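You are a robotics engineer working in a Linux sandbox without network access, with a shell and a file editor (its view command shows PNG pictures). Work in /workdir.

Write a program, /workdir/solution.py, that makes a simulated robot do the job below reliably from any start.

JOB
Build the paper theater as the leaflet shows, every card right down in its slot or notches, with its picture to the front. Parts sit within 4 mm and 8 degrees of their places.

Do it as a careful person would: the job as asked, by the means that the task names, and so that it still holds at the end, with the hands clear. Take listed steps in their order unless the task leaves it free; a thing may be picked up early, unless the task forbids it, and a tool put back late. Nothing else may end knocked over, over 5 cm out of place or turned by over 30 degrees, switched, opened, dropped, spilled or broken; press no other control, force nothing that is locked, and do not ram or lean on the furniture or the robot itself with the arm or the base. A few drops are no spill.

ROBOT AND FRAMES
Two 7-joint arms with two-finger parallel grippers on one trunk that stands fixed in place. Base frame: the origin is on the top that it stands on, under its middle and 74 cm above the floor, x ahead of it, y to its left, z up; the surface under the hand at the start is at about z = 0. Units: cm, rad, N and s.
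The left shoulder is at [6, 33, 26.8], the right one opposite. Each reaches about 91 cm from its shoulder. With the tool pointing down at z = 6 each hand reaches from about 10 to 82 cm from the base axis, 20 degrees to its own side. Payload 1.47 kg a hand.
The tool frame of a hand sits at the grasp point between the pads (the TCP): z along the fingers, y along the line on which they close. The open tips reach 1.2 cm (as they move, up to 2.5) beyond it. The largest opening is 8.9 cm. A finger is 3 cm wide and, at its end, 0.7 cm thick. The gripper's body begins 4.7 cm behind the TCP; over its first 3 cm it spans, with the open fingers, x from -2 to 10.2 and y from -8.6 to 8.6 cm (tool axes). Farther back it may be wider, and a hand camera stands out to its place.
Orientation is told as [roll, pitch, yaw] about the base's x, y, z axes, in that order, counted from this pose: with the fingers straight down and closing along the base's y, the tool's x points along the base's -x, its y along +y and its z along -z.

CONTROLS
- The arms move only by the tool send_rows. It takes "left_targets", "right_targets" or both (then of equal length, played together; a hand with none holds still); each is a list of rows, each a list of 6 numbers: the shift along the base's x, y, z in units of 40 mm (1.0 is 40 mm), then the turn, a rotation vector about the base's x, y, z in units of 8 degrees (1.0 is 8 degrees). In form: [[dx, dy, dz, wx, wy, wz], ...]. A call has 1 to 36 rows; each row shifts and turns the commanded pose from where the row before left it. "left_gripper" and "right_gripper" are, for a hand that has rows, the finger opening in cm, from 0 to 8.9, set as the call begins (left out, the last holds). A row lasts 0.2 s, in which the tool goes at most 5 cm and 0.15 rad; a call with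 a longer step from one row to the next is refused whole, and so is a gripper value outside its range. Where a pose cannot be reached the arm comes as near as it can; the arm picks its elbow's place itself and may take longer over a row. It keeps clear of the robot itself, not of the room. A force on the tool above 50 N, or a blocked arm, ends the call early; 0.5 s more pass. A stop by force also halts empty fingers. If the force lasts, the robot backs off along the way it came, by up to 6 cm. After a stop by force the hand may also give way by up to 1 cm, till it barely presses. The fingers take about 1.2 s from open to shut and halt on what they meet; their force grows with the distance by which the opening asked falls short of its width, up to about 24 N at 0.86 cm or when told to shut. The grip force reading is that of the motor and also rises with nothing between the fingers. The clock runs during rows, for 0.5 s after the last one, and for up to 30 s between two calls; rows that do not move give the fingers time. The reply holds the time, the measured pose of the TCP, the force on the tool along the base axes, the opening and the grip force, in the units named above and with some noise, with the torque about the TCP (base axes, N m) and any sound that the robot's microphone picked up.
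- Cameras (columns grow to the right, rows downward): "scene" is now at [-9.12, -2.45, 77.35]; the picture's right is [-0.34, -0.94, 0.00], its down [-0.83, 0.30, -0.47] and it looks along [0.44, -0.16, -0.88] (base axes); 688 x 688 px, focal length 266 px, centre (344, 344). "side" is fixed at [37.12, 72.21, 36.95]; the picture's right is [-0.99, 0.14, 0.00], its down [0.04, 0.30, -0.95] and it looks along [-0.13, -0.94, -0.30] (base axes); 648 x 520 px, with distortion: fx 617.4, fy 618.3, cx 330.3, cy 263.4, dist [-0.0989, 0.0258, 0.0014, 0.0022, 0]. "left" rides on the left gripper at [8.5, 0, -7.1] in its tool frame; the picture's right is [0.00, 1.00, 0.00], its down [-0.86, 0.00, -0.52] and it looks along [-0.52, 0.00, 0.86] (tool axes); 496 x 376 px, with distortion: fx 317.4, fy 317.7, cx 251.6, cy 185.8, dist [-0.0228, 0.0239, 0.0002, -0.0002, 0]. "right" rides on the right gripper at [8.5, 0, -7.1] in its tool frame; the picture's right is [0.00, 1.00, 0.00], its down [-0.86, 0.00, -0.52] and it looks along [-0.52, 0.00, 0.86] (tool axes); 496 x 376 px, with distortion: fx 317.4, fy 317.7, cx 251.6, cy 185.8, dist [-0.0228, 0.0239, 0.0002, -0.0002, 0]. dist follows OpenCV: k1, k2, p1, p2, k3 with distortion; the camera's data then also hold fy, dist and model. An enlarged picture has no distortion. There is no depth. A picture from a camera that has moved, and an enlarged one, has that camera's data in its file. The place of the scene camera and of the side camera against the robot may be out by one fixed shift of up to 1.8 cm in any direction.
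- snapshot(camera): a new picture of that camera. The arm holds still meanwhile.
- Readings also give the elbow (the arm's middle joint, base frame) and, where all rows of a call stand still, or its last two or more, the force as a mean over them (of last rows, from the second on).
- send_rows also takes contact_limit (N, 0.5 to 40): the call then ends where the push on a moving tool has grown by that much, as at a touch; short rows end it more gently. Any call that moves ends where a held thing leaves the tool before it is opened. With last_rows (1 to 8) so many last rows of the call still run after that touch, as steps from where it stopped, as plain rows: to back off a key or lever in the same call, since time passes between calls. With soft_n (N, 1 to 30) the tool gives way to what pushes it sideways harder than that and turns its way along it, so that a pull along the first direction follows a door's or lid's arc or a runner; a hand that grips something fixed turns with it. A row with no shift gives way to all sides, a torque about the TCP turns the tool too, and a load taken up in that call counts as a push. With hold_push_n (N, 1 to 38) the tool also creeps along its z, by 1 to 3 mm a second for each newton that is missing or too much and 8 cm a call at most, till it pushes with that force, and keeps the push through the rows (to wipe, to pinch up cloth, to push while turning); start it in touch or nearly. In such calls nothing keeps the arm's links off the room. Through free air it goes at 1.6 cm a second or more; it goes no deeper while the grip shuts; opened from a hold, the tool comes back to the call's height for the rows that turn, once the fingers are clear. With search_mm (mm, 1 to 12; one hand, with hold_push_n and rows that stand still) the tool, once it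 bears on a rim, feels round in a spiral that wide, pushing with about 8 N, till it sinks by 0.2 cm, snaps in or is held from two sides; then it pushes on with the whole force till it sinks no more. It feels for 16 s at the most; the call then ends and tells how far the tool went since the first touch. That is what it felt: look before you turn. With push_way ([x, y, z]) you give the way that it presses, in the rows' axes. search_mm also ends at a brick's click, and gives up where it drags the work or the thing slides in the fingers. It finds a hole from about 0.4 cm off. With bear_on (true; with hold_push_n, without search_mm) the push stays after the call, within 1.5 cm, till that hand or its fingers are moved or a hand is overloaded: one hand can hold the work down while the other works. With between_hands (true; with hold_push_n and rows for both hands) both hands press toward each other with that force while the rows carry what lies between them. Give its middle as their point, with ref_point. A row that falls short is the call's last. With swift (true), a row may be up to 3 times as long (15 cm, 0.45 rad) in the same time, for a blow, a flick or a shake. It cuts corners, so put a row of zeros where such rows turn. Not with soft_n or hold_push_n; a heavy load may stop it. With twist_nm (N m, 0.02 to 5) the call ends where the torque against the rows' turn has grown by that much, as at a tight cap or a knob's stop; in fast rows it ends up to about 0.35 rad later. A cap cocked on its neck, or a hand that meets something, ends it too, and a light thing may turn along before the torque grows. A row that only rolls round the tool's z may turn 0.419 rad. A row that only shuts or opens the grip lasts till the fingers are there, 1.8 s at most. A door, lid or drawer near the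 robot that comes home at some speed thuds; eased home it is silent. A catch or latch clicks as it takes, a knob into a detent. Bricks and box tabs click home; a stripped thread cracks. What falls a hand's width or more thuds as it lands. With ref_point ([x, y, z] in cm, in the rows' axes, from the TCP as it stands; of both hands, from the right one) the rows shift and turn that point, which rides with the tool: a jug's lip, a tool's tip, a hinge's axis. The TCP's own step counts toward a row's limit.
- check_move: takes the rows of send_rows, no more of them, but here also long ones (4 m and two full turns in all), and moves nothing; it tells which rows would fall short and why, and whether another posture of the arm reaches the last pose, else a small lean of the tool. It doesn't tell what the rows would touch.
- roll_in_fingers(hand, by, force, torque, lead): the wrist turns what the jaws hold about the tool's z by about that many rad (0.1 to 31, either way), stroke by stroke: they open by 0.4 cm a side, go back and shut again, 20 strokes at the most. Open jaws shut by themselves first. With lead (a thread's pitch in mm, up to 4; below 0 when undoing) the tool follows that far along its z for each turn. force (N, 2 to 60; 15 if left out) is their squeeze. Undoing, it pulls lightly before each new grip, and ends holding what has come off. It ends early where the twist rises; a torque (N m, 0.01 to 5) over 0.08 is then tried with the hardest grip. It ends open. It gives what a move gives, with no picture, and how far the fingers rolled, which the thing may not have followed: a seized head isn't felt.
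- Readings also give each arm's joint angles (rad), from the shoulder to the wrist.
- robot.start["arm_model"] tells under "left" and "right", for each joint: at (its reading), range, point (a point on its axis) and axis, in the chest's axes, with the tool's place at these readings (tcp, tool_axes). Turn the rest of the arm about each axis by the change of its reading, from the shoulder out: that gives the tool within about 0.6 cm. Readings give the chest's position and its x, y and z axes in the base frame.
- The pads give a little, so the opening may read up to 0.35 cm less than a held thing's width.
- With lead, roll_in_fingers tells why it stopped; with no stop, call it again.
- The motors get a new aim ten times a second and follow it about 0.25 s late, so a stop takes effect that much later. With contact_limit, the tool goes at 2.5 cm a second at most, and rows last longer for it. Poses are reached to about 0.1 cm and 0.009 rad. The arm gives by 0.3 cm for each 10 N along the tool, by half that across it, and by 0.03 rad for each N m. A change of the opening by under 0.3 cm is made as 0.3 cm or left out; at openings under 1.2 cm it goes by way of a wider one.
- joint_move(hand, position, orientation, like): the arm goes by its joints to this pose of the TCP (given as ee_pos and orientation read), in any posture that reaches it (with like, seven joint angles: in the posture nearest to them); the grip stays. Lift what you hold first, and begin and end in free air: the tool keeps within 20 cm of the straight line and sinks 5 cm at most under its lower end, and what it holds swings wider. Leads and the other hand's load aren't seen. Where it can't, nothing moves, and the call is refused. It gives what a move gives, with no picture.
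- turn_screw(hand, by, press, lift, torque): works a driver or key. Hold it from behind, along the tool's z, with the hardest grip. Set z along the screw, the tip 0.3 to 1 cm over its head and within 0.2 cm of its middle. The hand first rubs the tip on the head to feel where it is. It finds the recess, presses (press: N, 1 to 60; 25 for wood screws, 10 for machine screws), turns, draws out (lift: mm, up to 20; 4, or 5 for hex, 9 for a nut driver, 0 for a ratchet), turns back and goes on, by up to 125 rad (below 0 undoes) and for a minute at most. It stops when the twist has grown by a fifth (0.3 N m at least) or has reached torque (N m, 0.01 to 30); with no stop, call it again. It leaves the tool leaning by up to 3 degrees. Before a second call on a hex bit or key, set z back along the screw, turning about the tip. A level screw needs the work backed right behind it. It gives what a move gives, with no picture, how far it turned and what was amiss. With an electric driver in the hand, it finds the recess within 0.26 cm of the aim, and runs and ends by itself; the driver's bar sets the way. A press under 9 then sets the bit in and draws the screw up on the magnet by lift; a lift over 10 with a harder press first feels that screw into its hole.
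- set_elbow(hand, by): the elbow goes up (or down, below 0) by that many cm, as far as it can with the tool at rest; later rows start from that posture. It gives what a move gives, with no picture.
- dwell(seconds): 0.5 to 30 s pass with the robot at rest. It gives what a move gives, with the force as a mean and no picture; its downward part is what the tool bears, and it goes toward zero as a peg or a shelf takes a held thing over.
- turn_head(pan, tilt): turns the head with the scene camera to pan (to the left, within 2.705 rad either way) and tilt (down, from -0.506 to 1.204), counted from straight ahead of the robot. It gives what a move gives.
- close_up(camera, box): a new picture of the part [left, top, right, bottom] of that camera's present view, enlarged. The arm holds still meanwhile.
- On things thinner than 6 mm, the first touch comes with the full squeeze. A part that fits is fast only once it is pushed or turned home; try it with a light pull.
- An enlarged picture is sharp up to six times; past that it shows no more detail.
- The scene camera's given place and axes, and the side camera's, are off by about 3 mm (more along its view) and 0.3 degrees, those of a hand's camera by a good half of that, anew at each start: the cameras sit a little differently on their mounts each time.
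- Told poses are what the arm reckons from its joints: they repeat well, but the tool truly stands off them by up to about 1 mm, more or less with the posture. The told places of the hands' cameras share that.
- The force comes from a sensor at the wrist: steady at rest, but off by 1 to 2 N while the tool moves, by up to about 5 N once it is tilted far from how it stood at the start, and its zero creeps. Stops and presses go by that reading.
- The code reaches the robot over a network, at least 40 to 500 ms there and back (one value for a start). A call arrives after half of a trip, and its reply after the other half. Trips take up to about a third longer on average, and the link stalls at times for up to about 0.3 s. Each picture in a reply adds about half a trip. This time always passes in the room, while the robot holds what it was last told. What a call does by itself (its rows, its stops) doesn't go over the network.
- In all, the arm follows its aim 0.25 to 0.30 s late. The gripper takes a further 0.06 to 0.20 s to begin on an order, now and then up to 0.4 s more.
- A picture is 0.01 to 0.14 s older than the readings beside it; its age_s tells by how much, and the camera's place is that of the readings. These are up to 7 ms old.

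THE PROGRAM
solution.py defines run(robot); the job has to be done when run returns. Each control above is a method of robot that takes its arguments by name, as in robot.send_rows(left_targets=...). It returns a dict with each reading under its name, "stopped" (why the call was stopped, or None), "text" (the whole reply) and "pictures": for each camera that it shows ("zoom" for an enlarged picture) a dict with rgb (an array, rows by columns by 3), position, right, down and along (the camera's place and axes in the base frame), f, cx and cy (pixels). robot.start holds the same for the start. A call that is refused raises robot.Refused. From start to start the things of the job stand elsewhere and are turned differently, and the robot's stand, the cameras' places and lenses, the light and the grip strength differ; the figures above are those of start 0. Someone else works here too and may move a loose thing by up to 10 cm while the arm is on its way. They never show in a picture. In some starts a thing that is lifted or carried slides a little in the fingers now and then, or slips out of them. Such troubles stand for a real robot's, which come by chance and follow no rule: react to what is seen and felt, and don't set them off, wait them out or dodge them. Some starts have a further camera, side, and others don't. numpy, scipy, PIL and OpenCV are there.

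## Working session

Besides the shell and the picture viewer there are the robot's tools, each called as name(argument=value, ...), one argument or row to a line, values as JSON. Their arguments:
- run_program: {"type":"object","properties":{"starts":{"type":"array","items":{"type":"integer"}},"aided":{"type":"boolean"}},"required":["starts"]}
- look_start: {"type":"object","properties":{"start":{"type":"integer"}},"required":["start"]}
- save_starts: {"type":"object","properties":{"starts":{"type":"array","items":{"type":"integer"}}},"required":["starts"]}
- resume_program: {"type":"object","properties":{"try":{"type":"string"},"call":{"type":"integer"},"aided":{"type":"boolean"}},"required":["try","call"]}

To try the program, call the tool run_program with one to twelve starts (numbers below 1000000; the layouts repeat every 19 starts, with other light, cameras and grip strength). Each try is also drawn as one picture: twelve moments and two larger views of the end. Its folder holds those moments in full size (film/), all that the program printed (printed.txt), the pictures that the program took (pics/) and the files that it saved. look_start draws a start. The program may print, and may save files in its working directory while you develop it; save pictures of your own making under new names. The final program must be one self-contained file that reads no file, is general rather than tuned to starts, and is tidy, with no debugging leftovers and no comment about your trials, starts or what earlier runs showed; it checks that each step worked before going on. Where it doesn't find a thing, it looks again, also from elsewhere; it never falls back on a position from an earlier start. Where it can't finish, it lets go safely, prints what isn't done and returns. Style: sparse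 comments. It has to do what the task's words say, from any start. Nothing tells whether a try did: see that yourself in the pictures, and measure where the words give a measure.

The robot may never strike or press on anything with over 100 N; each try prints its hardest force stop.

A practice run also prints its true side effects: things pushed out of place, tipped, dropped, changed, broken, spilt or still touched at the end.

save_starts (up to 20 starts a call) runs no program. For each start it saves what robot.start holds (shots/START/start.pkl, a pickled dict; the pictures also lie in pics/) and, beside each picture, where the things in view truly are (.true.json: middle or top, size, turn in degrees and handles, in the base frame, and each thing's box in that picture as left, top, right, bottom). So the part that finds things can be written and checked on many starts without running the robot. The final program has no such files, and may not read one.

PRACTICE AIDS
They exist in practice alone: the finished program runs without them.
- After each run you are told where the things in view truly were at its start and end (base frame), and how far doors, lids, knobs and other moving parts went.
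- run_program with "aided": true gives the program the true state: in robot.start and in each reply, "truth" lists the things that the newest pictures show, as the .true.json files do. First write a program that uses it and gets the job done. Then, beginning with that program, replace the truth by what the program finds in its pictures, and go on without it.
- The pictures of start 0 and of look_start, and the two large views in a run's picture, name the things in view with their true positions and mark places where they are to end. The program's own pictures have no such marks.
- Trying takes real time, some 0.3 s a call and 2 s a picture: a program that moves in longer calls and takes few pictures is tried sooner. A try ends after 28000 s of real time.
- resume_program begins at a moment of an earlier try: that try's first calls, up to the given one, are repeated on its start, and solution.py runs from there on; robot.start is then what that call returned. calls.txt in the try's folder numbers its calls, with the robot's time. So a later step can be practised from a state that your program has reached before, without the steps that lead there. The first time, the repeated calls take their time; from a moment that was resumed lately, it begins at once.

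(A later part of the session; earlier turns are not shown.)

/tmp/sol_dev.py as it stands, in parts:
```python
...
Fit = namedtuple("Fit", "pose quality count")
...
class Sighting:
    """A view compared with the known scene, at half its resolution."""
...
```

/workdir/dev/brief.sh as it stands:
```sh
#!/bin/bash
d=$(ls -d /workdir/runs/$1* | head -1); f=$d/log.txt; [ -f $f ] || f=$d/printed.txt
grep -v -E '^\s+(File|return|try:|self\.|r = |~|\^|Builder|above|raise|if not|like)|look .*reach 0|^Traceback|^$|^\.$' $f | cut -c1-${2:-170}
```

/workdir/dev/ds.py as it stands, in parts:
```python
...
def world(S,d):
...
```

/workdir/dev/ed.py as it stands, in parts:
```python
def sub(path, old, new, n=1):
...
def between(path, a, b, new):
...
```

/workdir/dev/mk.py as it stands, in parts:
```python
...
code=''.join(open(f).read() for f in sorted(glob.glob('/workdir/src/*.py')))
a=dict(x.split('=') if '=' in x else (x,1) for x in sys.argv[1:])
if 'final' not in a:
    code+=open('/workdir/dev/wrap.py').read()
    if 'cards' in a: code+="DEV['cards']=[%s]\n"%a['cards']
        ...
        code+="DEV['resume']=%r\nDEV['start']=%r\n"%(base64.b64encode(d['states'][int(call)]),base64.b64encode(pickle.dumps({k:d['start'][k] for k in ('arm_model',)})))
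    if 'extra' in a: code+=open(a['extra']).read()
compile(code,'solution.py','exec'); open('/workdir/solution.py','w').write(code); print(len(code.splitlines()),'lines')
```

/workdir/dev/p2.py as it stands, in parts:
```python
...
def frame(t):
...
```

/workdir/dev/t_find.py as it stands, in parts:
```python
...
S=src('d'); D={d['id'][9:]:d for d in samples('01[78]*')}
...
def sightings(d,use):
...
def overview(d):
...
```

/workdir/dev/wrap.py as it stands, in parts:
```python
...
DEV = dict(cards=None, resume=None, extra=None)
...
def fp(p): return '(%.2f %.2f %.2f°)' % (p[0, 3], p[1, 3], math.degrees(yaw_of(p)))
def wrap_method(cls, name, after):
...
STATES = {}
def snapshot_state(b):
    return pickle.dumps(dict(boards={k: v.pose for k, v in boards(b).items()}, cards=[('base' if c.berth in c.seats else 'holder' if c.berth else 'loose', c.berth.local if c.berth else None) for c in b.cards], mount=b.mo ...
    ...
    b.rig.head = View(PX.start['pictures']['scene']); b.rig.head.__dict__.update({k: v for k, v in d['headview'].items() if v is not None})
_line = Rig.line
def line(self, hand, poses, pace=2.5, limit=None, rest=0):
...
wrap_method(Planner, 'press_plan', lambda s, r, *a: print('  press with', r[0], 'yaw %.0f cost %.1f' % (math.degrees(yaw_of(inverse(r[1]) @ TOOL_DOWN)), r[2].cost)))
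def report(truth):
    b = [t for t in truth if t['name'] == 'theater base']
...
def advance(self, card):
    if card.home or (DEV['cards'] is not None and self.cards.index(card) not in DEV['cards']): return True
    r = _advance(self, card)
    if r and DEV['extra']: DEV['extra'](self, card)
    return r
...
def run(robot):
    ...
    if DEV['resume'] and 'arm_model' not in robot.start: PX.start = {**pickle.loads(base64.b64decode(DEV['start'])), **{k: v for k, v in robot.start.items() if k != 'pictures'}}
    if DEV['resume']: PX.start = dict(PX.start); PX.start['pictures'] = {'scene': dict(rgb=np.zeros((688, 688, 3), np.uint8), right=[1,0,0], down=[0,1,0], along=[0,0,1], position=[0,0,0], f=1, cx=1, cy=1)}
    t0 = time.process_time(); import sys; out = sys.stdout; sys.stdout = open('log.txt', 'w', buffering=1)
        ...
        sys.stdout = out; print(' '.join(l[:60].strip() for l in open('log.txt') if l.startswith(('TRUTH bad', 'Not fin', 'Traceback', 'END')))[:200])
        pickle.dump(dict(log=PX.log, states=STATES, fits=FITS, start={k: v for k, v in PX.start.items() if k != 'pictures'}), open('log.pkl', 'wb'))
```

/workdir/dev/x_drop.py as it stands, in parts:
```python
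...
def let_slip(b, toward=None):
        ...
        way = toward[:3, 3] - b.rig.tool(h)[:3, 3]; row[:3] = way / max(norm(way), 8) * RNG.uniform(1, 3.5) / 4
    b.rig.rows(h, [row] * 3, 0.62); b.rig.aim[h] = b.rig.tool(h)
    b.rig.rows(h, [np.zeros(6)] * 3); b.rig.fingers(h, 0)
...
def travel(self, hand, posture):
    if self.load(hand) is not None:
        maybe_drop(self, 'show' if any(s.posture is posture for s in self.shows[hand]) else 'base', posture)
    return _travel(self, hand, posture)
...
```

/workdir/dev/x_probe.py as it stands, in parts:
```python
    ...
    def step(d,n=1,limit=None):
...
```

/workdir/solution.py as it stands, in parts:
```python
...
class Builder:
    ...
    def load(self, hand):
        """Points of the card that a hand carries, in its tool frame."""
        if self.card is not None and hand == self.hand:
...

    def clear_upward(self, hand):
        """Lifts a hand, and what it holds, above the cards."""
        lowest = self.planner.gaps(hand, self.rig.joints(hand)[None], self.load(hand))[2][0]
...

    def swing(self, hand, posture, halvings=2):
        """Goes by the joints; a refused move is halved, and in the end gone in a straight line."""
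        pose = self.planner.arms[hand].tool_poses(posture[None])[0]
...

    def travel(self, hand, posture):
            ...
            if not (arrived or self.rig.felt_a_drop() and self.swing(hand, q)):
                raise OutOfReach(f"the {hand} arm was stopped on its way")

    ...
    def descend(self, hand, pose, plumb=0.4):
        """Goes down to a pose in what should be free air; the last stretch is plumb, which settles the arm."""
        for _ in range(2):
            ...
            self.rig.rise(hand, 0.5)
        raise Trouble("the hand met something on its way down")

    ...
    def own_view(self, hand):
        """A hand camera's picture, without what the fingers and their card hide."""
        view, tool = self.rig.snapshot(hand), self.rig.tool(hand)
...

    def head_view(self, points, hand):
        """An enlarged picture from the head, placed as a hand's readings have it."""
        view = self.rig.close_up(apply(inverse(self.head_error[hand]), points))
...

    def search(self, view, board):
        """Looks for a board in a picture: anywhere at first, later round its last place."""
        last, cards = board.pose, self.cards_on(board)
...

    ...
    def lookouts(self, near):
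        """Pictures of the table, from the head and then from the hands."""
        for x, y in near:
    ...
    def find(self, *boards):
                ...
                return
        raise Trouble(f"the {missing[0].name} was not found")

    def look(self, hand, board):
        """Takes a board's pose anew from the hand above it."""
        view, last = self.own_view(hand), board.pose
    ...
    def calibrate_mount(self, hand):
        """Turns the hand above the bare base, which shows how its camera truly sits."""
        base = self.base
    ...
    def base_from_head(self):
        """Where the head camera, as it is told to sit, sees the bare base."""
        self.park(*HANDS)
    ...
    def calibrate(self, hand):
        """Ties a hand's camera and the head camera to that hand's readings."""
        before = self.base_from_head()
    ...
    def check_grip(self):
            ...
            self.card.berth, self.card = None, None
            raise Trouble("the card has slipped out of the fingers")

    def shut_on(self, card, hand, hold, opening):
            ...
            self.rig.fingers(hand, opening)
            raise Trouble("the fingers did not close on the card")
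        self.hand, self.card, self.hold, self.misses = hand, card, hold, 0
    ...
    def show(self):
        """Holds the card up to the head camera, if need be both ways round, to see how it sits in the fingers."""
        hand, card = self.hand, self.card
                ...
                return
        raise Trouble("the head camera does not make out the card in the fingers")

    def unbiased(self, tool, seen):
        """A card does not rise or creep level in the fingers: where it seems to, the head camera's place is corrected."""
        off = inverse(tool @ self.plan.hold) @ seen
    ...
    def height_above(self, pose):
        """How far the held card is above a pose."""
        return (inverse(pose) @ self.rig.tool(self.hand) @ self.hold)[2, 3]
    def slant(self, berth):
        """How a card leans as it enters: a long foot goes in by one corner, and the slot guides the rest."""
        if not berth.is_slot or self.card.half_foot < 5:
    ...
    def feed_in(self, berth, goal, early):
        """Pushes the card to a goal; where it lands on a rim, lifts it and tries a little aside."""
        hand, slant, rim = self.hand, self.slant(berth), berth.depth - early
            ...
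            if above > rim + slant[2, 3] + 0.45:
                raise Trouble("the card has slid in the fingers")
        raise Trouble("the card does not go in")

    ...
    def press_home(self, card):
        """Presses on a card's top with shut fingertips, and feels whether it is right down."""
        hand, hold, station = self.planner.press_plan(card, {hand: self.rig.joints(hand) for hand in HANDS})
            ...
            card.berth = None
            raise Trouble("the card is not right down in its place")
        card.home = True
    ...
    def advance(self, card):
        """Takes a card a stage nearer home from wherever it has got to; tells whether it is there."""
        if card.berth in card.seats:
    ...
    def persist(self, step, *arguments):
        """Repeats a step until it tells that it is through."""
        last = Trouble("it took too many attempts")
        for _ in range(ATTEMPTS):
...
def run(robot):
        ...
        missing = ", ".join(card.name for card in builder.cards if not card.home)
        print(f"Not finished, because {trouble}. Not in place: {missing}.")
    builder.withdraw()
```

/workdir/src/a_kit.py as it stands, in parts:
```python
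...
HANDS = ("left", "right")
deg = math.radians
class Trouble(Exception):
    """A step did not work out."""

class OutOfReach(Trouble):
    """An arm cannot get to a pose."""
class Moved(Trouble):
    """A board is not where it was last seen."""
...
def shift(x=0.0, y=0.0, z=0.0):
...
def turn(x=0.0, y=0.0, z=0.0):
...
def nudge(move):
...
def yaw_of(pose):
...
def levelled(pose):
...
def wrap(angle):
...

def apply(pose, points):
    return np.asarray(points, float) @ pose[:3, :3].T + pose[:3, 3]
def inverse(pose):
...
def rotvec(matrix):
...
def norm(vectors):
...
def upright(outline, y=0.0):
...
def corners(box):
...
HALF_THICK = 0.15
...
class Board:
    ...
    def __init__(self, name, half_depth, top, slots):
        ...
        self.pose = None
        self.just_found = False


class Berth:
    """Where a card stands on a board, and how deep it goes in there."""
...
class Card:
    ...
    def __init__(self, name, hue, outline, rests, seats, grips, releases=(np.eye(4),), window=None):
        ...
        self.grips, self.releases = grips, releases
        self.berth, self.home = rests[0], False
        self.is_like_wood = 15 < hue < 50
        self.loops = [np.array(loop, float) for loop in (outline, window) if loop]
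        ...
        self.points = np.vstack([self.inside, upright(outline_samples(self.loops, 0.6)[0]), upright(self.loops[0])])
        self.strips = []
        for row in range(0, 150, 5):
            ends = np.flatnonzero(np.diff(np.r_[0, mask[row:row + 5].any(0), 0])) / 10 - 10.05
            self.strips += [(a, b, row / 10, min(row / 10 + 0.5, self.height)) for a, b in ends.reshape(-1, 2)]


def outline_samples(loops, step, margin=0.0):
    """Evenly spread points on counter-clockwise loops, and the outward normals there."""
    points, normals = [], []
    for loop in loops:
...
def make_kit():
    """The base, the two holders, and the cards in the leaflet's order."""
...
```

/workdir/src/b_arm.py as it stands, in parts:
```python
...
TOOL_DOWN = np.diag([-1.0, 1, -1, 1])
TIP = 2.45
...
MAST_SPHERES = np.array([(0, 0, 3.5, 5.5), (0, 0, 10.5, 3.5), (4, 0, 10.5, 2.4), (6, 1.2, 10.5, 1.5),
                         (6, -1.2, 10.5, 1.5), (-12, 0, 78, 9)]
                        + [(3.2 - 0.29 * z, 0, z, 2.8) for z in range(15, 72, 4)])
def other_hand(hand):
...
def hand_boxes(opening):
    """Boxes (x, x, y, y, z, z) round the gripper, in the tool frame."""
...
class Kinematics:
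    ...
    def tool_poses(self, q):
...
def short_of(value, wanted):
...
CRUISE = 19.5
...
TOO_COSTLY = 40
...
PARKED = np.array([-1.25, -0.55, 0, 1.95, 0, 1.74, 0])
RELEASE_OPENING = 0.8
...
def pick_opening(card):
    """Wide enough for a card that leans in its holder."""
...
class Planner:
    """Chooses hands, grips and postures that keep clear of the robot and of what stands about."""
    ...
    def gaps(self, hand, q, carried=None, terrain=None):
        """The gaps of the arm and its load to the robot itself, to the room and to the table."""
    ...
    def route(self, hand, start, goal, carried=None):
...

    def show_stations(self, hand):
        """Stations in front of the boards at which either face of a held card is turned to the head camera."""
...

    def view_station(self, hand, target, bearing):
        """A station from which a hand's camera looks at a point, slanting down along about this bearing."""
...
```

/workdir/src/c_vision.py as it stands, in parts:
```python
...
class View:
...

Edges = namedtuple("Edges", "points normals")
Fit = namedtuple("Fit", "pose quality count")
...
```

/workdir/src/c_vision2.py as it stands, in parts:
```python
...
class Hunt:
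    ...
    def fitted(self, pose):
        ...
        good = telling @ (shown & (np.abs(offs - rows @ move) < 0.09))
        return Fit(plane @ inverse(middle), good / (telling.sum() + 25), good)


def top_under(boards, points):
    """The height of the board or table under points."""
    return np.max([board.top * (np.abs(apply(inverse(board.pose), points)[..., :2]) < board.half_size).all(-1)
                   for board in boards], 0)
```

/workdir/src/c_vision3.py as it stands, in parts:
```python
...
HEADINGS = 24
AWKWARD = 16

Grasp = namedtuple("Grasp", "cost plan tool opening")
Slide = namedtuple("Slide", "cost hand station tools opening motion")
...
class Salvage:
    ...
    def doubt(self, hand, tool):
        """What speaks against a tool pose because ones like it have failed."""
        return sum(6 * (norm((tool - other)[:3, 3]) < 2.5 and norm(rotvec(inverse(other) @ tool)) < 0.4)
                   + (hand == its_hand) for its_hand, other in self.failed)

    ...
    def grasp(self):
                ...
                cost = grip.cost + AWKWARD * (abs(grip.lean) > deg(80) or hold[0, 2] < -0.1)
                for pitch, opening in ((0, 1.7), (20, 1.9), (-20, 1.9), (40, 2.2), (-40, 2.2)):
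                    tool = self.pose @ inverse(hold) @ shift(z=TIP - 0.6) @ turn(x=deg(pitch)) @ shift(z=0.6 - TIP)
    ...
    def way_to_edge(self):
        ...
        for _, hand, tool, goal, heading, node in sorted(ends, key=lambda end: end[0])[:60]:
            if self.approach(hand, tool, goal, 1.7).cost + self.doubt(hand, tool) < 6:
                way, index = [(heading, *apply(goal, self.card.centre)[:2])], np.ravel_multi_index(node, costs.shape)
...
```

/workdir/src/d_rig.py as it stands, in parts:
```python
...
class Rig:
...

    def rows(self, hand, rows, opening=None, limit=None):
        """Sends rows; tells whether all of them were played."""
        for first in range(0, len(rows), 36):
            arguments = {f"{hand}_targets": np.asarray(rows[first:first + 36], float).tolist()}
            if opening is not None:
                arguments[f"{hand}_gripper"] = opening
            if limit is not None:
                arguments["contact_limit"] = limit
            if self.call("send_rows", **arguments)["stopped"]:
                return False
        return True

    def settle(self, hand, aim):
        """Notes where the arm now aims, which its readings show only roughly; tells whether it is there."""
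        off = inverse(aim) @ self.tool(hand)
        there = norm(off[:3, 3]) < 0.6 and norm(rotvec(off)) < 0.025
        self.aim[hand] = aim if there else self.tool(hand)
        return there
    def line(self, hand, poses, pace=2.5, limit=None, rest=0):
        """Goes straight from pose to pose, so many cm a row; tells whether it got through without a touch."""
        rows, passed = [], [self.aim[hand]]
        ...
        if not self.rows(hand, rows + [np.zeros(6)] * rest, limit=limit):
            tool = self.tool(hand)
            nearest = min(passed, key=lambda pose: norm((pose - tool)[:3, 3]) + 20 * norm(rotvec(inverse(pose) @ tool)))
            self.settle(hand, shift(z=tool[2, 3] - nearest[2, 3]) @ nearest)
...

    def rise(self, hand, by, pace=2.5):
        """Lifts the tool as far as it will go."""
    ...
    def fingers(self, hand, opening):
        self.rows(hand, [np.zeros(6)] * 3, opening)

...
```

View /tmp/m.png

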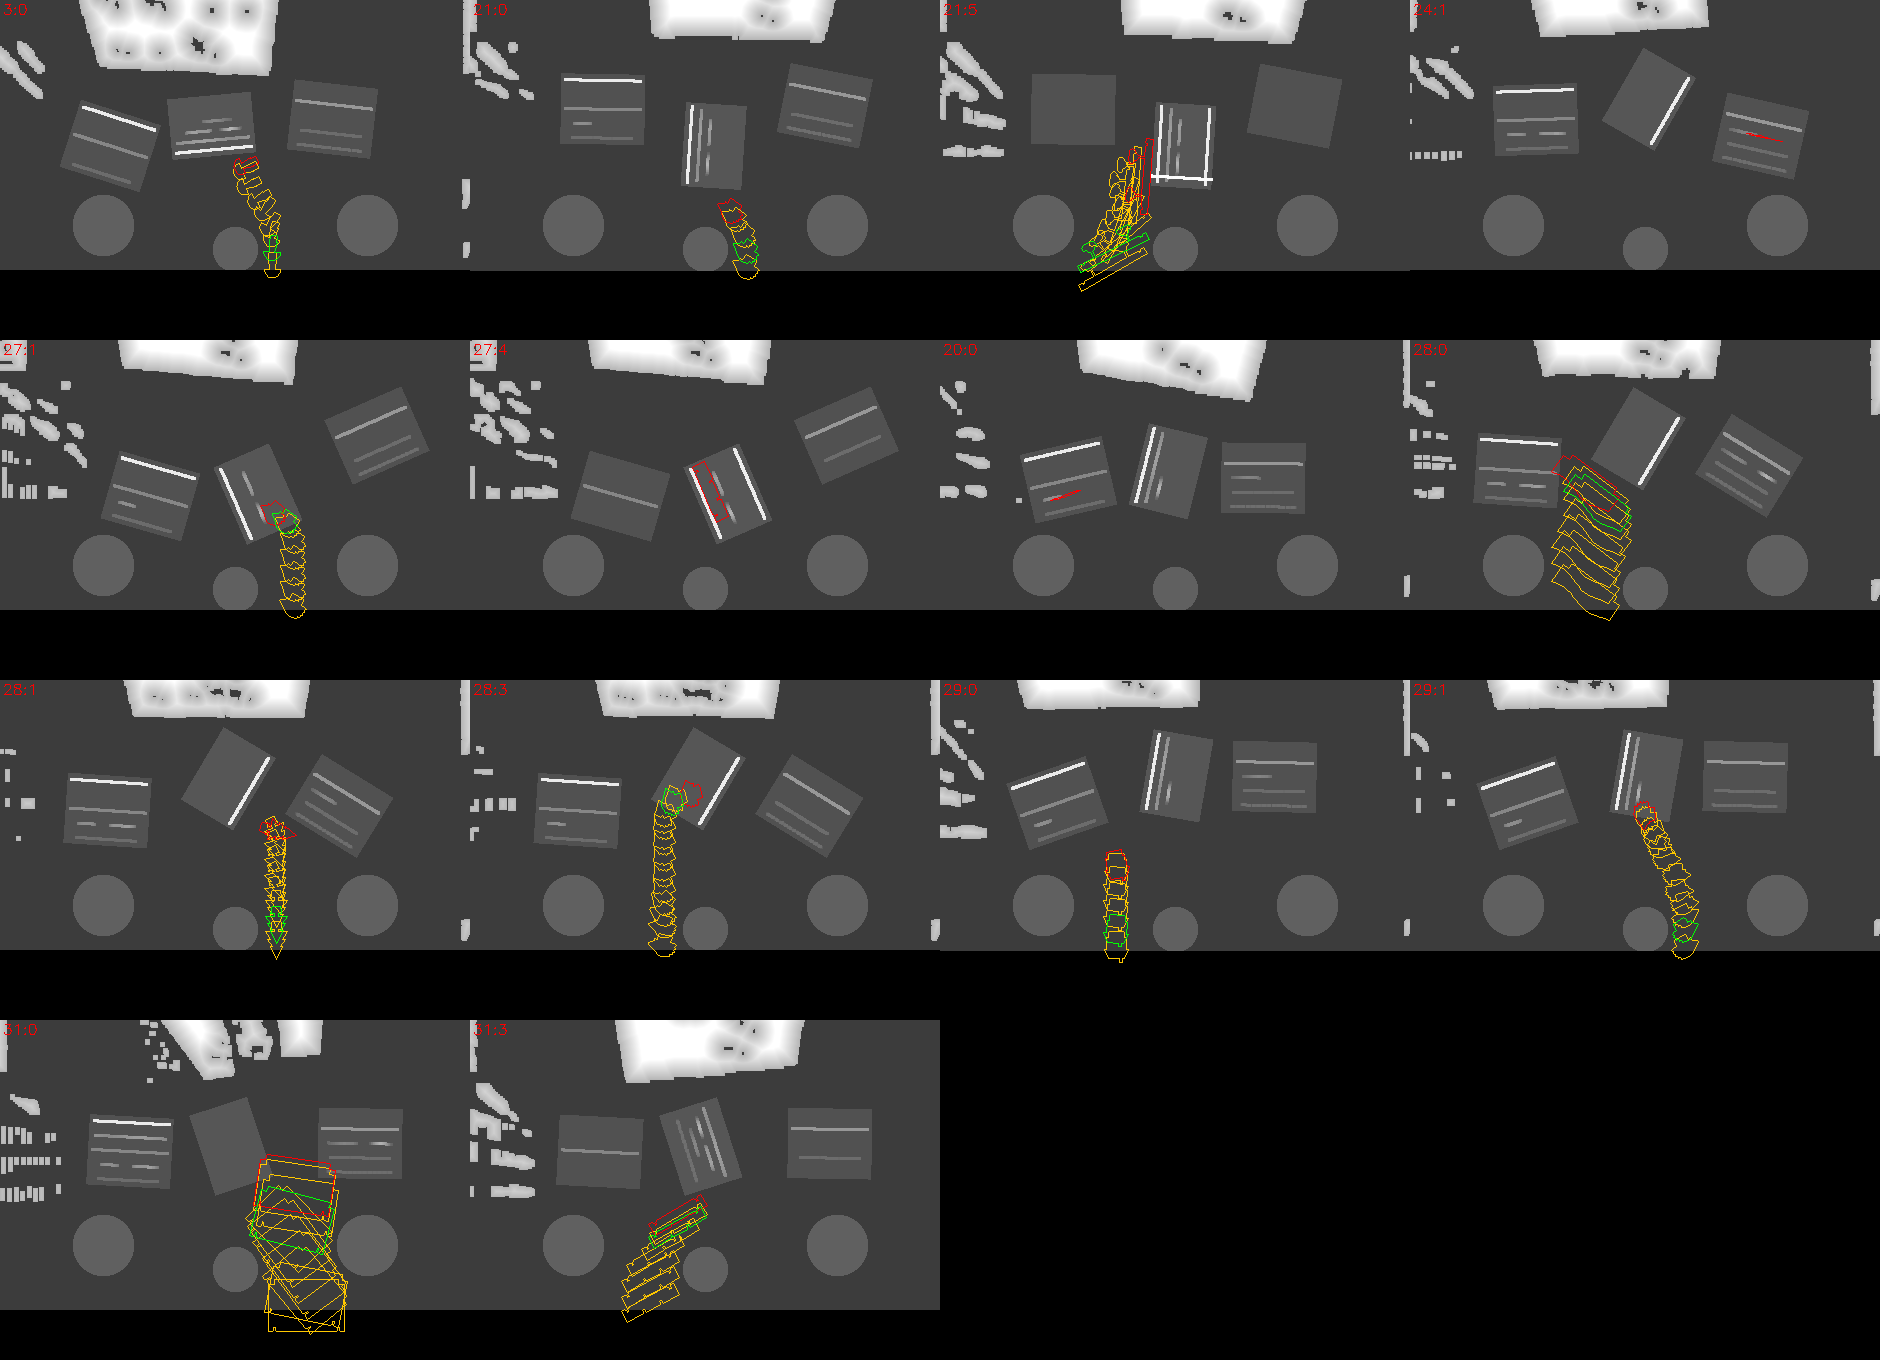

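```bash
cd /workdir && ls runs | tail -40; cat dev/layouts.py dev/rl.py dev/ed.py dev/mont.py; bash dev/brief.sh 017_start6 | head -70
```

```text
002_start8
003_start8
004_start11
005_start11
006_start11
007_start11
008_start11
009_start0
009_start3
009_start4
009_start5
010_start4
011_start5
012_start4
013_start3
013_start4
013_start5
013_start8
014_start11
014_start3
014_start4
014_start8
015_start11
016_start11
017_start13
017_start18
017_start3
017_start4
017_start6
017_start8
018_start20
018_start21
018_start24
018_start26
018_start27
018_start28
018_start29
018_start31
019_start45
import sys,json,glob,pickle,numpy as np
def things(s):
    th={}
    for f in glob.glob(f'/workdir/shots/{s}/pics/*.true.json'):
        for t in json.load(open(f))['things']: th[(t['name'],tuple(t['centre']))]=t
    return list(th.values())
def poses(T):
    g=lambda n:[t for t in T if t['name']==n][0]
    b=g('theater base'); out={'base':(b['centre'][0],b['centre'][1],np.radians(b['yaw']))}
    c=g('cloud hanger'); out['arch']=(c['centre'][0],c['centre'][1],np.radians(c['yaw']))
    c=g('moon hanger'); a=np.radians(c['yaw']); out['sky']=(c['centre'][0]+3.6*np.sin(a),c['centre'][1]-3.6*np.cos(a),a)
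    return out
def src(upto='z'):
    import types
    m=types.ModuleType('sol'); code=''.join(open(f).read() for f in sorted(glob.glob('/workdir/src/*.py')) if f.split('/')[-1][0]<=upto)
    open('/tmp/sol_dev.py','w').write(code)
    exec(compile(code,'/tmp/sol_dev.py','exec'),m.__dict__); return m
def start(s): return pickle.load(open(f'/workdir/shots/{s}/start.pkl','rb'))
import sys,glob,pickle,cv2,numpy as np
sys.path.insert(0,'/workdir/dev')
from layouts import *
from mont import mont
np.set_printoptions(precision=3,suppress=True,linewidth=220)
class Run:
    def __init__(s,run):
        s.dir=glob.glob(f'/workdir/runs/{run}*')[0]; d=pickle.load(open(s.dir+'/log.pkl','rb')); s.__dict__.update(d)
        files=sorted(f for f in glob.glob(s.dir+'/pics/*.png') if not f.split('/')[-1].startswith('000_'))
        s.pics={}; s.call={}; i=0; s.reading={}; last=s.start
        for n,name,k,r in s.log:
            if 'left_ee_pos' in r: last=r
            for c,p in r.get('pictures',{}).items():
                i+=1; s.pics[i]=dict(p,file=files[i-1],cam=c,n=n); s.reading[i]=last
    def pic(s,i):
        p=s.pics[i]; return dict(p,rgb=cv2.imread(p['file'])[:,:,::-1].copy())
    def at(s,n): return [i for i,p in s.pics.items() if p['n']==n][0]
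    def fitview(s,S,f):
        v=S.View(s.pic(f[1])); v.pose=f[3]; v.clear=np.unpackbits(f[-1])[:v.clear.size].reshape(v.clear.shape); return v
def sub(path, old, new, n=1):
    path='/workdir/src/'+path if not path.startswith('/') else path
    s=open(path).read(); assert s.count(old)==n,(path,old,s.count(old)); open(path,'w').write(s.replace(old,new))
def between(path, a, b, new):
    path='/workdir/src/'+path if not path.startswith('/') else path
    s=open(path).read(); i=s.index(a); j=s.index(b,i+1) if b else len(s); open(path,'w').write(s[:i]+new+s[j:])
import sys,cv2,numpy as np,glob
# mont.py out cols scale files...
def mont(fs,cols,h=None):
    ims=[]
    for f in fs:
        im=cv2.imread(f) if isinstance(f,str) else f
        if h: im=cv2.resize(im,(int(im.shape[1]*h/im.shape[0]),h),interpolation=cv2.INTER_AREA if h<im.shape[0] else cv2.INTER_CUBIC)
        if isinstance(f,str): cv2.putText(im,f.split('/')[-1][:-4],(4,16),0,.5,(0,255,255),1)
        ims.append(im)
    H=max(i.shape[0] for i in ims); W=max(i.shape[1] for i in ims)
    rows=(len(ims)+cols-1)//cols
    g=np.zeros((rows*H,cols*W,3),np.uint8)
    for k,im in enumerate(ims): g[k//cols*H:k//cols*H+im.shape[0],k%cols*W:k%cols*W+im.shape[1]]=im
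    return g
if __name__=='__main__':
    cv2.imwrite(sys.argv[1],mont(sys.argv[4:],int(sys.argv[2]),int(sys.argv[3]) or None))
  #5 found theater base (28.54 -11.25 -0.98°)
  #5 found holder of the night sky (31.03 -32.87 -89.42°)
  #5 found holder of the stage arch (36.01 13.80 -92.78°)
  camera_fix [0.045 0.097 0.044] [ 2.988 -2.012 -1.514] (27.37 -11.06 -1.04°) q1.00 n1170
  head left [-0.9    0.021 -1.086] [ 0.886 -1.629  1.048]
  camera_fix [ 0.025  0.196 -0.109] [2.536 0.012 0.242] (27.52 -11.09 -1.17°) q1.00 n1180
  head right [-0.624  0.002 -1.188] [ 0.583 -1.141 -1.54 ]
== night sky #40 t56 right cost 0.0 lean 0 u -0.0
  #43 look (29.98 -32.68 -89.67°) q1.00 n67 reach 1.5 d(-0.20 -1.06 -0.25°)
  #53 show q0.92 d [-0.013  0.   ] -0.19° raw z 0.18
    #60 line ok   z2.07 err [0.02 0.02 0.02] [ 2. -1.  0.] F [0.0, 0.5, -0.3] 0.29 3.5
    #61 line STOP z0.73 err [0.06 0.04 0.33] [ 2. -3.  2.] F [-0.5, 0.6, 1.1] 0.29 8
  fed 0.03
== hill #64 t106 left cost 1.9 lean -36 u -9.7
  #69 look (34.80 13.62 -93.04°) q1.00 n106 reach 1.5 d(0.23 -1.20 -0.26°)
  #78 show q0.98 d [ 0.172 -0.013] -0.14° raw z -0.01
    #86 line STOP z2.33 err [ 0.09 -0.06  0.27] [-3. -1. -4.] F [1.7, -0.8, 0.3] 0.29 3.5
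    #88 line STOP z2.37 err [-0.01 -0.12  0.32] [-3.  3. -3.] F [0.4, -0.9, -0.6] 0.29 3.5
    #90 line STOP z2.53 err [-0.05 -0.05  0.48] [-3.  4. -3.] F [-0.9, -0.9, -0.5] 0.29 3.5
    #92 line ok   z1.98 err [-0.05 -0.07 -0.07] [-3.  4. -3.] F [-0.4, -0.8, -1.0] 0.29 3.5
    #93 line ok   z0.65 err [ 0.   -0.03  0.25] [-0. -4. -1.] F [-0.8, -0.6, 3.8] 0.29 8
  fed -0.05
  press with left yaw -90 cost 0.0
    #101 line STOP z10.57 err [ 0.01  0.   -0.52] [ 0. -2.  1.] F [0.0, -0.4, 0.6] 0.0 4
  pressed -0.08
== pine tree #103 t194 right cost 1.6 lean 0 u -0.0
  #117 show q1.00 d [0.027 0.   ] -0.42° raw z 0.04
    #123 line ok   z1.38 err [ 0.03  0.01 -0.02] [ 0. -2.  2.] F [-0.1, 0.8, 0.2] 0.29 8
  fed -0.02
  press with right yaw 0 cost 0.0
    #131 line STOP z12.36 err [-0.01  0.07 -0.51] [-2.  3. -4.] F [-0.4, 0.4, 1.3] 0.0 4
  pressed -0.09
== cottage #133 t261 left cost 3.2 lean -0 u 0.0
  #147 show q1.00 d [ 0.124 -0.04 ] -0.18° raw z -0.04
    #153 line ok   z1.68 err [ 0.12 -0.02  0.03] [-2. -2. -4.] F [-0.1, -0.5, -0.1] 0.29 8
  fed 0.03
  press with left yaw -90 cost 0.0
    #161 line STOP z10.77 err [-0.04  0.07 -0.52] [-0. -4. -1.] F [0.2, -0.6, 0.8] 0.0 4
  pressed -0.08
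== hedgehog #163 t327 right cost 0.5 lean -0 u 0.5
  #177 show q0.87 d [0.158 0.   ] -0.14° raw z 0.04
    #183 line STOP z0.67 err [0.04 0.01 0.27] [-0.  3. -0.] F [-0.1, 0.1, 1.0] 0.29 8
  fed -0.03
== toadstool #186 t379 left cost 0.0 lean 0 u -0.0
  #199 show q1.00 d [-0.156 -0.128] 0.32° raw z -0.13
    #205 line ok   z0.56 err [-0.01 -0.02  0.16] [-2.  3. -3.] F [-0.9, 1.1, 4.6] 0.31 8
  fed -0.14
== fence #208 t428 right cost 8.7 lean 28 u 4.5
  #222 show q0.84 d [-0.113 -0.168] -0.43° raw z -0.17
    #228 line STOP z2.26 err [-0.01  0.01  0.21] [ 0. -5. -4.] F [-0.4, 0.6, 0.2] 0.29 3.5
    #229 line STOP z1.99 err [-0.03  0.02  1.59] [ 0. 33. -2.] F [-2.3, 0.4, 2.0] 0.29 8
    #231 line STOP z2.37 err [ 0.1  -0.05  0.33] [ -2. -12.  -1.] F [-0.3, 0.1, 0.5] 0.29 3.5
    #233 line STOP z2.32 err [0.11 0.09 0.28] [ -2. -12.  -1.] F [-0.4, 1.1, 0.5] 0.29 3.5
    #235 line STOP z2.45 err [0.13 0.03 0.41] [ -2. -12.  -1.] F [-0.2, 0.3, 0.7] 0.29 3.5
    #237 line ok   z1.97 err [ 0.08  0.05 -0.07] [ -2. -12.  -1.] F [-0.1, 0.4, 0.0] 0.29 3.5
    #238 line STOP z0.55 err [0.12 0.07 0.15] [ 1. -7. -2.] F [-0.7, 0.1, 1.5] 0.29 8
  fed -0.15
== stage arch #241 t504 left cost 0.0 lean -0 u 0.0
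  #255 show q0.92 d [ 0.067 -0.11 ] -0.25° raw z -0.11
    #261 line ok   z2.05 err [ 0.09 -0.04  0.01] [ 0. -7. -3.] F [-0.3, -0.6, -0.3] 0.24 3.5
    #262 line ok   z0.57 err [ 0.05 -0.09  0.17] [-2. -4. -1.] F [0.0, -0.2, 3.7] 0.24 8
  fed -0.13
== left rail #265 t556 left cost 0.1 lean 0 u -0.0
  #277 show q0.95 d [-0.122 -0.086] -0.31° raw z -0.09
    #283 line ok   z12.41 err [0.08 0.01 0.21] [ 2. -5. -3.] F [-0.3, -0.4, 3.7] 0.29 8
  fed -0.09
== right rail #286 t593 right cost 2.2 lean -28 u -0.8
  #300 show q0.88 d [ 0.197 -0.026] -0.22° raw z -0.03
    #306 line ok   z12.44 err [-0.06  0.03  0.24] [ 2. -4.  0.] F [-1.3, 0.2, 5.2] 0.31 8
  fed -0.06
```

```bash
cd /workdir && export OMP_NUM_THREADS=1 OPENBLAS_NUM_THREADS=1 && cp -r src bak/src_v5 && python3 - <<'E'
import sys; sys.path.insert(0,'dev')
from ed import *
sub('a_kit.py','''        self.strips = []
''','''        self.tree = KDTree(self.fine)
        self.strips = []
''')
sub('a_kit.py','''for a, b in ends.reshape(-1, 2)]
''','''for a, b in ends.reshape(-1, 2)]

    def mismatch(self, pose, other):
        """How far the card at one pose sticks out of itself at another."""
        return self.tree.query(apply(inverse(other) @ pose, self.points))[0].max()
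''')
sub('c_vision2.py','''        return Fit(plane @ inverse(middle), good / (telling.sum() + 25), good)
''','''        return Fit(plane @ inverse(middle), good / (telling.sum() + 25), good)

    def settled(self, pose):
        """A pose that is nearly flat on a top, made quite flat."""
        centre, normal = apply(pose, self.centre), pose[:3, 1] * np.sign(pose[2, 1])
        level = top_under(self.boards, centre) + HALF_THICK
        if np.abs(apply(pose, self.card.points)[:, 2] - level).max() > 0.4:
            return pose
        return shift(*centre[:2], level) @ turn(normal[1], -normal[0]) @ shift(*-centre) @ pose

    def verdict(self, standing, doubted):
        """The likeliest pose, its rank and its lead; a pose in the air, or one that came to nothing, ranks lower."""
        props = KDTree(np.vstack([(0, 0, 0)] + [apply(card.berth.pose, card.points) for card in standing]))
        ranked = []
        for guess, score in self.candidates():
            pose, quality, _ = self.fitted(guess)
            points = apply(pose, self.card.points)
            hover = min((points[:, 2] - top_under(self.boards, points)).min(), props.query(points)[0].min())
            doubts = sum(self.card.mismatch(pose, other) < 0.7 for other in doubted)
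            ranked.append((quality + score / 3 - 0.3 * np.clip(hover - 0.5, 0, 1) - 0.08 * doubts, pose))
        rank, pose = max(ranked, key=lambda item: item[0])
        rival = max([other_rank for other_rank, other in ranked if self.card.mismatch(pose, other) > 1.5], default=0)
        return self.settled(pose), rank, rank - rival
''')
E
cat > dev/t_verd.py <<'E'
import sys; PART=int(sys.argv[1]); KEYS=sys.argv[2:]; sys.argv=['','x']; sys.path.insert(0,'/workdir/dev')
from t_find import *
REF=pickle.load(open('/workdir/dev/ref.pkl','rb'))
for key in (KEYS or keys)[PART::2]:
    d=D[key]; base,H,C,card=world(S,d); h=None; txt=''; ov=overview(d)
    for use in ((-1,0,2),(1,3),(4,5,6)):
        card,boards,sg=sightings(d,use)
        h=h or S.Hunt(card,d['at'],boards,ov)
        for s in sg: h.add(s)
        p,r,l=h.verdict([c for c in C if c.berth],[]); e=card.mismatch(p,REF[key])
        txt+=' | %s r%.2f l%.2f e%.1f'%('ok ' if e<0.8 else 'BAD',r,l,e)
    print('%-5s %-7s'%(key,card.name[:7]),txt,flush=True)
E
(python3 dev/t_verd.py 0 > /tmp/v0.txt 2>&1 &  python3 dev/t_verd.py 1 > /tmp/v1.txt 2>&1; wait); cat /tmp/v0.txt /tmp/v1.txt
```

```text
3:0   toadsto  | ok  r1.44 l0.71 e0.2 | ok  r1.44 l0.71 e0.2 | ok  r1.44 l0.71 e0.2
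3:2   moon ha  | ok  r1.23 l0.44 e0.1 | ok  r1.23 l0.44 e0.1 | ok  r1.23 l0.44 e0.1
21:0  hedgeho  | ok  r1.31 l0.88 e0.3 | ok  r1.32 l0.55 e0.2 | ok  r1.31 l0.56 e0.2
21:2  fence    | ok  r1.03 l0.15 e0.4 | ok  r0.88 l0.13 e0.2 | ok  r0.92 l0.17 e0.2
21:4  moon ha  | ok  r0.95 l0.45 e0.3 | ok  r0.89 l0.41 e0.3 | ok  r0.96 l0.43 e0.2
24:0  hill     | ok  r0.99 l0.23 e0.4 | ok  r0.86 l0.22 e0.4 | ok  r0.97 l0.18 e0.3
27:0  hill     | ok  r0.97 l0.13 e0.7 | ok  r1.03 l0.20 e0.6 | ok  r1.02 l0.19 e0.4
27:2  toadsto  | ok  r1.08 l0.31 e0.2 | ok  r1.07 l0.45 e0.2 | ok  r1.08 l0.49 e0.2
27:4  left ra  | ok  r1.17 l0.41 e0.2 | ok  r1.06 l0.43 e0.2 | ok  r1.09 l0.49 e0.2
27:7  cloud h  | ok  r1.40 l0.58 e0.2 | ok  r1.39 l0.58 e0.2 | ok  r1.40 l0.61 e0.2
28:1  pine tr  | ok  r1.17 l0.12 e0.5 | ok  r1.14 l0.44 e0.2 | ok  r1.19 l0.56 e0.2
28:3  hedgeho  | BAD r0.50 l0.02 e1.2 | ok  r0.69 l0.26 e0.2 | ok  r0.77 l0.27 e0.2
29:0  cottage  | ok  r1.30 l0.50 e0.2 | ok  r1.37 l0.87 e0.2 | ok  r1.41 l0.86 e0.2
29:2  toadsto  | ok  r1.30 l0.32 e0.2 | ok  r1.36 l0.45 e0.2 | ok  r1.42 l0.53 e0.2
29:4  right r  | ok  r1.09 l0.36 e0.2 | ok  r0.94 l0.29 e0.2 | ok  r1.01 l0.18 e0.2
29:6  cloud h  | ok  r1.17 l0.64 e0.2 | ok  r1.16 l0.38 e0.2 | ok  r1.17 l0.75 e0.2
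31:1  toadsto  | ok  r1.18 l0.10 e0.3 | ok  r1.27 l0.41 e0.3 | ok  r1.33 l0.61 e0.3
31:3  left ra  | BAD r0.66 l0.13 e24.0 | BAD r0.64 l0.08 e13.4 | BAD r0.54 l0.01 e24.1
31:6  cloud h  | ok  r1.17 l0.41 e0.2 | ok  r1.05 l0.51 e0.2 | ok  r1.10 l0.57 e0.2
3:1   right r  | BAD r0.71 l0.12 e1.3 | BAD r0.71 l0.12 e1.3 | BAD r0.71 l0.12 e1.3
20:0  cottage  | BAD r0.65 l0.20 e1.1 | BAD r0.56 l0.03 e1.0 | BAD r0.67 l0.09 e1.0
21:1  toadsto  | ok  r1.02 l0.35 e0.2 | ok  r0.88 l0.13 e0.2 | ok  r1.04 l0.35 e0.2
21:3  right r  | BAD r0.97 l0.29 e1.3 | BAD r0.82 l0.31 e1.3 | ok  r0.87 l0.29 e0.2
21:5  cloud h  | ok  r1.46 l0.61 e0.2 | ok  r1.40 l0.68 e0.2 | ok  r1.40 l0.66 e0.2
24:1  pine tr  | BAD r0.95 l0.23 e1.9 | BAD r0.90 l0.18 e1.9 | BAD r1.02 l0.34 e1.9
27:1  hedgeho  | ok  r0.85 l0.46 e0.2 | ok  r0.82 l0.41 e0.2 | ok  r0.86 l0.38 e0.2
27:3  fence    | BAD r0.21 l0.02 e27.8 | ok  r0.93 l0.53 e0.4 | ok  r0.91 l0.44 e0.2
27:6  moon ha  | ok  r0.96 l0.29 e0.2 | ok  r0.90 l0.40 e0.1 | ok  r1.00 l0.48 e0.1
28:0  hill     | ok  r1.07 l0.28 e0.2 | ok  r1.10 l0.35 e0.2 | ok  r1.27 l0.56 e0.2
28:2  cottage  | ok  r1.02 l0.31 e0.2 | ok  r0.91 l0.21 e0.2 | ok  r1.00 l0.36 e0.2
28:4  toadsto  | ok  r0.83 l0.16 e0.2 | BAD r0.76 l0.01 e11.9 | ok  r0.95 l0.16 e0.2
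29:1  hedgeho  | ok  r0.93 l0.28 e0.2 | ok  r0.97 l0.36 e0.2 | ok  r0.96 l0.43 e0.2
29:3  fence    | ok  r1.30 l0.54 e0.5 | ok  r1.25 l0.57 e0.3 | ok  r1.28 l0.51 e0.2
29:5  moon ha  | ok  r1.10 l0.33 e0.2 | ok  r0.98 l0.48 e0.2 | ok  r1.04 l0.45 e0.1
31:0  night s  | ok  r1.21 l0.17 e0.2 | ok  r1.19 l0.15 e0.2 | ok  r1.28 l0.16 e0.1
31:2  stage a  | BAD r0.75 l0.15 e4.0 | BAD r0.67 l0.22 e3.9 | ok  r0.59 l0.17 e0.1
31:5  moon ha  | ok  r1.18 l0.58 e0.2 | ok  r1.06 l0.54 e0.2 | ok  r1.14 l0.50 e0.1
```

```bash
cd /workdir && python3 - <<'E'
import sys; sys.path.insert(0,'dev')
from ed import *
# --- kit
sub('a_kit.py','''        self.berth, self.home = rests[0], False
''','''        self.berth, self.home, self.facing_known = rests[0], False, True
''')
sub('a_kit.py','''        self.just_found = False
''','''        self.just_found = self.vouched_for = False
''')
sub('a_kit.py','''def apply(pose, points):''','''def are_close(pose, other, distance, angle):
    off = inverse(pose) @ other
    return norm(off[:3, 3]) < distance and norm(rotvec(off)) < angle


def apply(pose, points):''')
# --- planner
between('b_arm.py','    def show_stations','    def view_station','''    def show_stations(self, hand, load):
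        """Stations in front of the boards at which either face of a held card is turned to the head camera."""
        side = self.arms[hand].side
        place = shift(15, 9 * side, 29) @ turn(z=deg(20) * side) @ turn(y=deg(30)) @ shift(z=short_of(11.5, load[:, 2].max()))
        stations = [self.station(hand, place @ turn(z=yaw) @ TOOL_DOWN) for yaw in (np.pi / 2, -np.pi / 2)]
        return [station for station in stations if station.cost < TOO_COSTLY]

''')
# --- vision
sub('c_vision.py','''Edges = namedtuple("Edges", "points normals")''','''def shows_a_picture(view, card, pose):
    """Whether the face turned to the camera is many-coloured; the backs are plain."""
    face = upright(np.stack(np.meshgrid(np.arange(200) / 10 - 10, np.arange(150) / 10), -1),
                   math.copysign(HALF_THICK, view.eye(pose)[1]))
    colours, clear = view.sample(apply(pose, face))
    inner = cv2.erode(card.mask * clear, np.ones((5, 5)), borderValue=0) > 0
    if inner.sum() < 100:
        return None
    off = np.log(colours[inner] + 8)
    off -= np.median(off, axis=0)
    return bool(np.percentile(norm(off - off.mean(1, keepdims=True)), 93) > 0.105)


Edges = namedtuple("Edges", "points normals")''')
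sub('c_vision3.py','''        return sum(6 * (norm((tool - other)[:3, 3]) < 2.5 and norm(rotvec(inverse(other) @ tool)) < 0.4)
                   + (hand == its_hand) for its_hand, other in self.failed)''','''        return sum((4 + 2 * (hand == its_hand)) * are_close(tool, other, 2.5, 0.4) for its_hand, other in self.failed)''')
sub('c_vision3.py','''                for pitch, opening in ((0, 1.7), (20, 1.9), (-20, 1.9), (40, 2.2), (-40, 2.2)):''','''                for pitch, opening in ((0, GAPE), (20, GAPE + 0.2), (-20, GAPE + 0.2), (40, GAPE + 0.5), (-40, GAPE + 0.5)):''')
sub('c_vision3.py','''self.approach(hand, tool, goal, 1.7)''','''self.approach(hand, tool, goal, GAPE)''')
sub('c_vision3.py','''AWKWARD = 16
''','''AWKWARD = 16
GAPE = 1.7
''')
# --- rig
sub('d_rig.py','''    def rows(self, hand, rows, opening=None, limit=None):
        """Sends rows; tells whether all of them were played."""
        for first in range(0, len(rows), 36):
            arguments = {f"{hand}_targets": np.asarray(rows[first:first + 36], float).tolist()}
            if opening is not None:
                arguments[f"{hand}_gripper"] = opening
            if limit is not None:
                arguments["contact_limit"] = limit
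            if self.call("send_rows", **arguments)["stopped"]:
                return False
        return True
''','''    def rows(self, hand, rows, **options):
        """Sends rows; tells whether all of them were played."""
        options = {name: value for name, value in options.items() if value is not None}
        for first in range(0, len(rows), 36):
            options[f"{hand}_targets"] = np.asarray(rows[first:first + 36], float).tolist()
            if self.call("send_rows", **options)["stopped"]:
                return False
        return True

    def steps(self, hand, poses, pace):
        """Rows that go straight from pose to pose, so many cm each, and the poses that they pass."""
        rows, passed = [], [self.aim[hand]]
        for end in poses:
            start = passed[-1]
            way, twist = end[:3, 3] - start[:3, 3], rotvec(end @ inverse(start))
            count = max(1, math.ceil(norm(way) / pace), math.ceil(norm(twist) / min(0.12, 0.06 * pace)))
            path = np.round(np.linspace(0, np.r_[way, twist], count + 1) / ROW_GRAIN) * ROW_GRAIN
            rows.extend(np.diff(path, axis=0) / ROW_UNIT)
            passed += [shift(*start[:3, 3]) @ nudge(move) @ shift(*-start[:3, 3]) @ start for move in path[1:]]
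        return rows, passed
''')
between('d_rig.py','''        off = inverse(aim) @ self.tool(hand)''','''        self.aim[hand] = aim if''','''        there = are_close(aim, self.tool(hand), 0.6, 0.025)
''')
between('d_rig.py','''        """Goes straight from pose to pose, so many cm a row; tells''','''            tool = self.tool(hand)
            nearest''','''        """Goes through poses; tells whether it got through without a touch."""
        rows, passed = self.steps(hand, poses, pace)
        if not self.rows(hand, rows + [np.zeros(6)] * rest, contact_limit=limit):
''')
sub('d_rig.py','''    def rise(self, hand, by, pace=2.5):''','''    def wipe(self, hand, poses, push):
        """Goes through poses while bearing down."""
        rows, _ = self.steps(hand, poses, 0.7)
        self.rows(hand, [np.zeros(6)] * 4 + rows + [np.zeros(6)], hold_push_n=push, push_way=[0, 0, -1])
        self.aim[hand] = self.tool(hand)

    def rise(self, hand, by, pace=2.5):''')
sub('d_rig.py','''self.rows(hand, [np.zeros(6)] * 3, opening)''','''self.rows(hand, [np.zeros(6)] * 3, **{f"{hand}_gripper": opening})

    def pause(self, hand):
        self.rows(hand, [np.zeros(6)])''')
E
cat > src/e_job.py <<'E'


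# ---------------------------------------------------------------- getting about

class Mover:
    """Moves the arms, one at a time, and keeps track of the card that one of them carries."""

    def __init__(self, robot):
        self.rig = Rig(robot)
        self.base, self.holders, self.cards = make_kit()
        self.boards = [self.base, *self.holders]
        self.planner = Planner(robot.start, self.base, self.cards)
        self.hand, self.card, self.hold = None, None, None
        self.trail = []

    def load(self, hand):
        """Points of the card that a hand carries, in its tool frame."""
        if self.card is not None and hand == self.hand:
            return apply(self.hold, self.card.points[::5])
        return None

    def note_place(self, card, pose):
        self.trail = [apply(pose, card.centre) * (1, 1, 0), *self.trail[:1]]

    def check_grip(self):
        self.note_place(self.card, self.rig.tool(self.hand) @ self.hold)
        if self.rig.opening(self.hand) < 0.12:
            self.card.berth, self.card = None, None
            raise Trouble("the card has slipped out of the fingers")

    def clear_upward(self, hand):
        """Lifts a hand, and what it holds, above the cards."""
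        lowest = self.planner.gaps(hand, self.rig.joints(hand)[None], self.load(hand))[2][0]
        if lowest < CRUISE - 2:
            self.rig.rise(hand, CRUISE - lowest)

    def swing(self, hand, posture, halvings=2):
        """Goes by the joints; a refused move is halved, and in the end gone in a straight line."""
        pose = self.planner.arms[hand].tool_poses(posture[None])[0]
        try:
            return self.rig.swing(hand, pose, posture)
        except Trouble:
            if not halvings:
                return self.rig.line(hand, [pose])
            return all(self.swing(hand, q, halvings - 1) for q in ((self.rig.joints(hand) + posture) / 2, posture))

    def travel(self, hand, posture):
        if np.abs(self.rig.joints(hand) - posture).max() < 0.03:
            return
        self.clear_upward(hand)
        for q in self.planner.route(hand, self.rig.joints(hand), posture, self.load(hand)):
            arrived = self.swing(hand, q)
            if self.load(hand) is not None:
                self.check_grip()
            if not (arrived or self.rig.felt_a_drop() and self.swing(hand, q)):
                raise OutOfReach(f"the {hand} arm was stopped on its way")

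    def park(self, *hands):
        for hand in hands:
            if np.abs(self.rig.joints(hand) - PARKED).max() > 0.3:
                self.travel(hand, PARKED)

    def go(self, hand, station):
        self.park(other_hand(hand))
        self.travel(hand, station.posture)

    def descend(self, hand, pose, plumb=0.4):
        """Goes down to a pose in what should be free air; the last stretch is plumb, which settles the arm."""
        for _ in range(2):
            if self.rig.line(hand, [shift(z=plumb) @ pose, pose], 0.5, 5, rest=1):
                return
            self.rig.rise(hand, 0.5)
        raise Trouble("the hand met something on its way down")


# ---------------------------------------------------------------- looking

WIDE_OPEN = 8.8
TABLE = ((30, -5), (24, 58))
# Bearings from which to look for a fallen card, and how sure of its pose one must be to stop after them.
HUNT_ROUNDS = (((90, 270), 1.3), ((0, 180), 1.05), ((45, 135, 270), 0.9), ((90, 225, 315), 0.75))


class Surveyor(Mover):
    """Finds the boards, the cameras' errors and fallen cards."""

    def __init__(self, robot):
        super().__init__(robot)
        self.mount_error = {hand: np.eye(4) for hand in HANDS}
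        self.head_error = {hand: np.eye(4) for hand in HANDS}
        self.overview = None

    def standing(self):
        return [card for card in self.cards if card.berth]

    def cards_on(self, board):
        return [(card, card.berth.local) for card in self.standing() if card.berth.board is board]

    def own_view(self, hand):
        """A hand camera's picture, without what the fingers and their card hide."""
        view, tool = self.rig.snapshot(hand), self.rig.tool(hand)
        view.pose = view.pose @ self.mount_error[hand]
        solids = hand_solids(tool, self.rig.opening(hand), 14)
        if self.load(hand) is not None:
            solids += card_solids(self.card, tool @ self.hold, lean=0)
        return view.behind(solids)

    def head_view(self, points, hand):
        """An enlarged picture from the head, placed as a hand's readings have it."""
        view = self.rig.close_up(apply(inverse(self.head_error[hand]), points))
        view.pose = self.head_error[hand] @ view.pose
        return view

    def search(self, view, board):
        """Looks for a board in a picture: anywhere at first, later round its last place."""
        last, cards = board.pose, self.cards_on(board)
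        fits = []
        for guess in board_guesses(view, board, *(TABLE if last is None else (last[:2, 3], (13, 13))), 3):
            for pose in (guess, guess @ turn(z=np.pi)):
                if last is not None and abs(wrap(yaw_of(pose) - yaw_of(last))) > 1.2:
                    continue
                fit = fit_board(view, board, pose, cards, 2)
                if fit.quality > 0.65 and fit.count > 70 and (last is not None or self.is_known_by_its_cards(view, fit, cards)):
                    fits.append(fit)
        if fits:
            best = max(fits, key=lambda fit: fit.quality + fit.count / 500)
            board.pose, board.just_found = levelled(best.pose), True
        return bool(fits)

    @staticmethod
    def is_known_by_its_cards(view, fit, cards):
        if not cards:
            return fit.quality > 0.8
        card, local = max(cards, key=lambda item: item[0].height)
        share, in_sight = tint_share(view, card, fit.pose @ local)
        return share > 0.45 and in_sight > 0.7

    def lookouts(self, near):
        """Pictures of the table, from the head and then from the hands."""
        for x, y in near:
            yield self.head_view(corners((x - 24, x + 24, y - 30, y + 30, 0, 2)), HANDS[0])
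        for x, y in near:
            for hand in sorted(HANDS, key=lambda hand: -y * self.planner.arms[hand].side):
                poses = [shift(x, y, 36) @ turn(z=yaw) @ shift(-12) @ TOOL_DOWN for yaw in np.radians([0, 60, -60, 180])]
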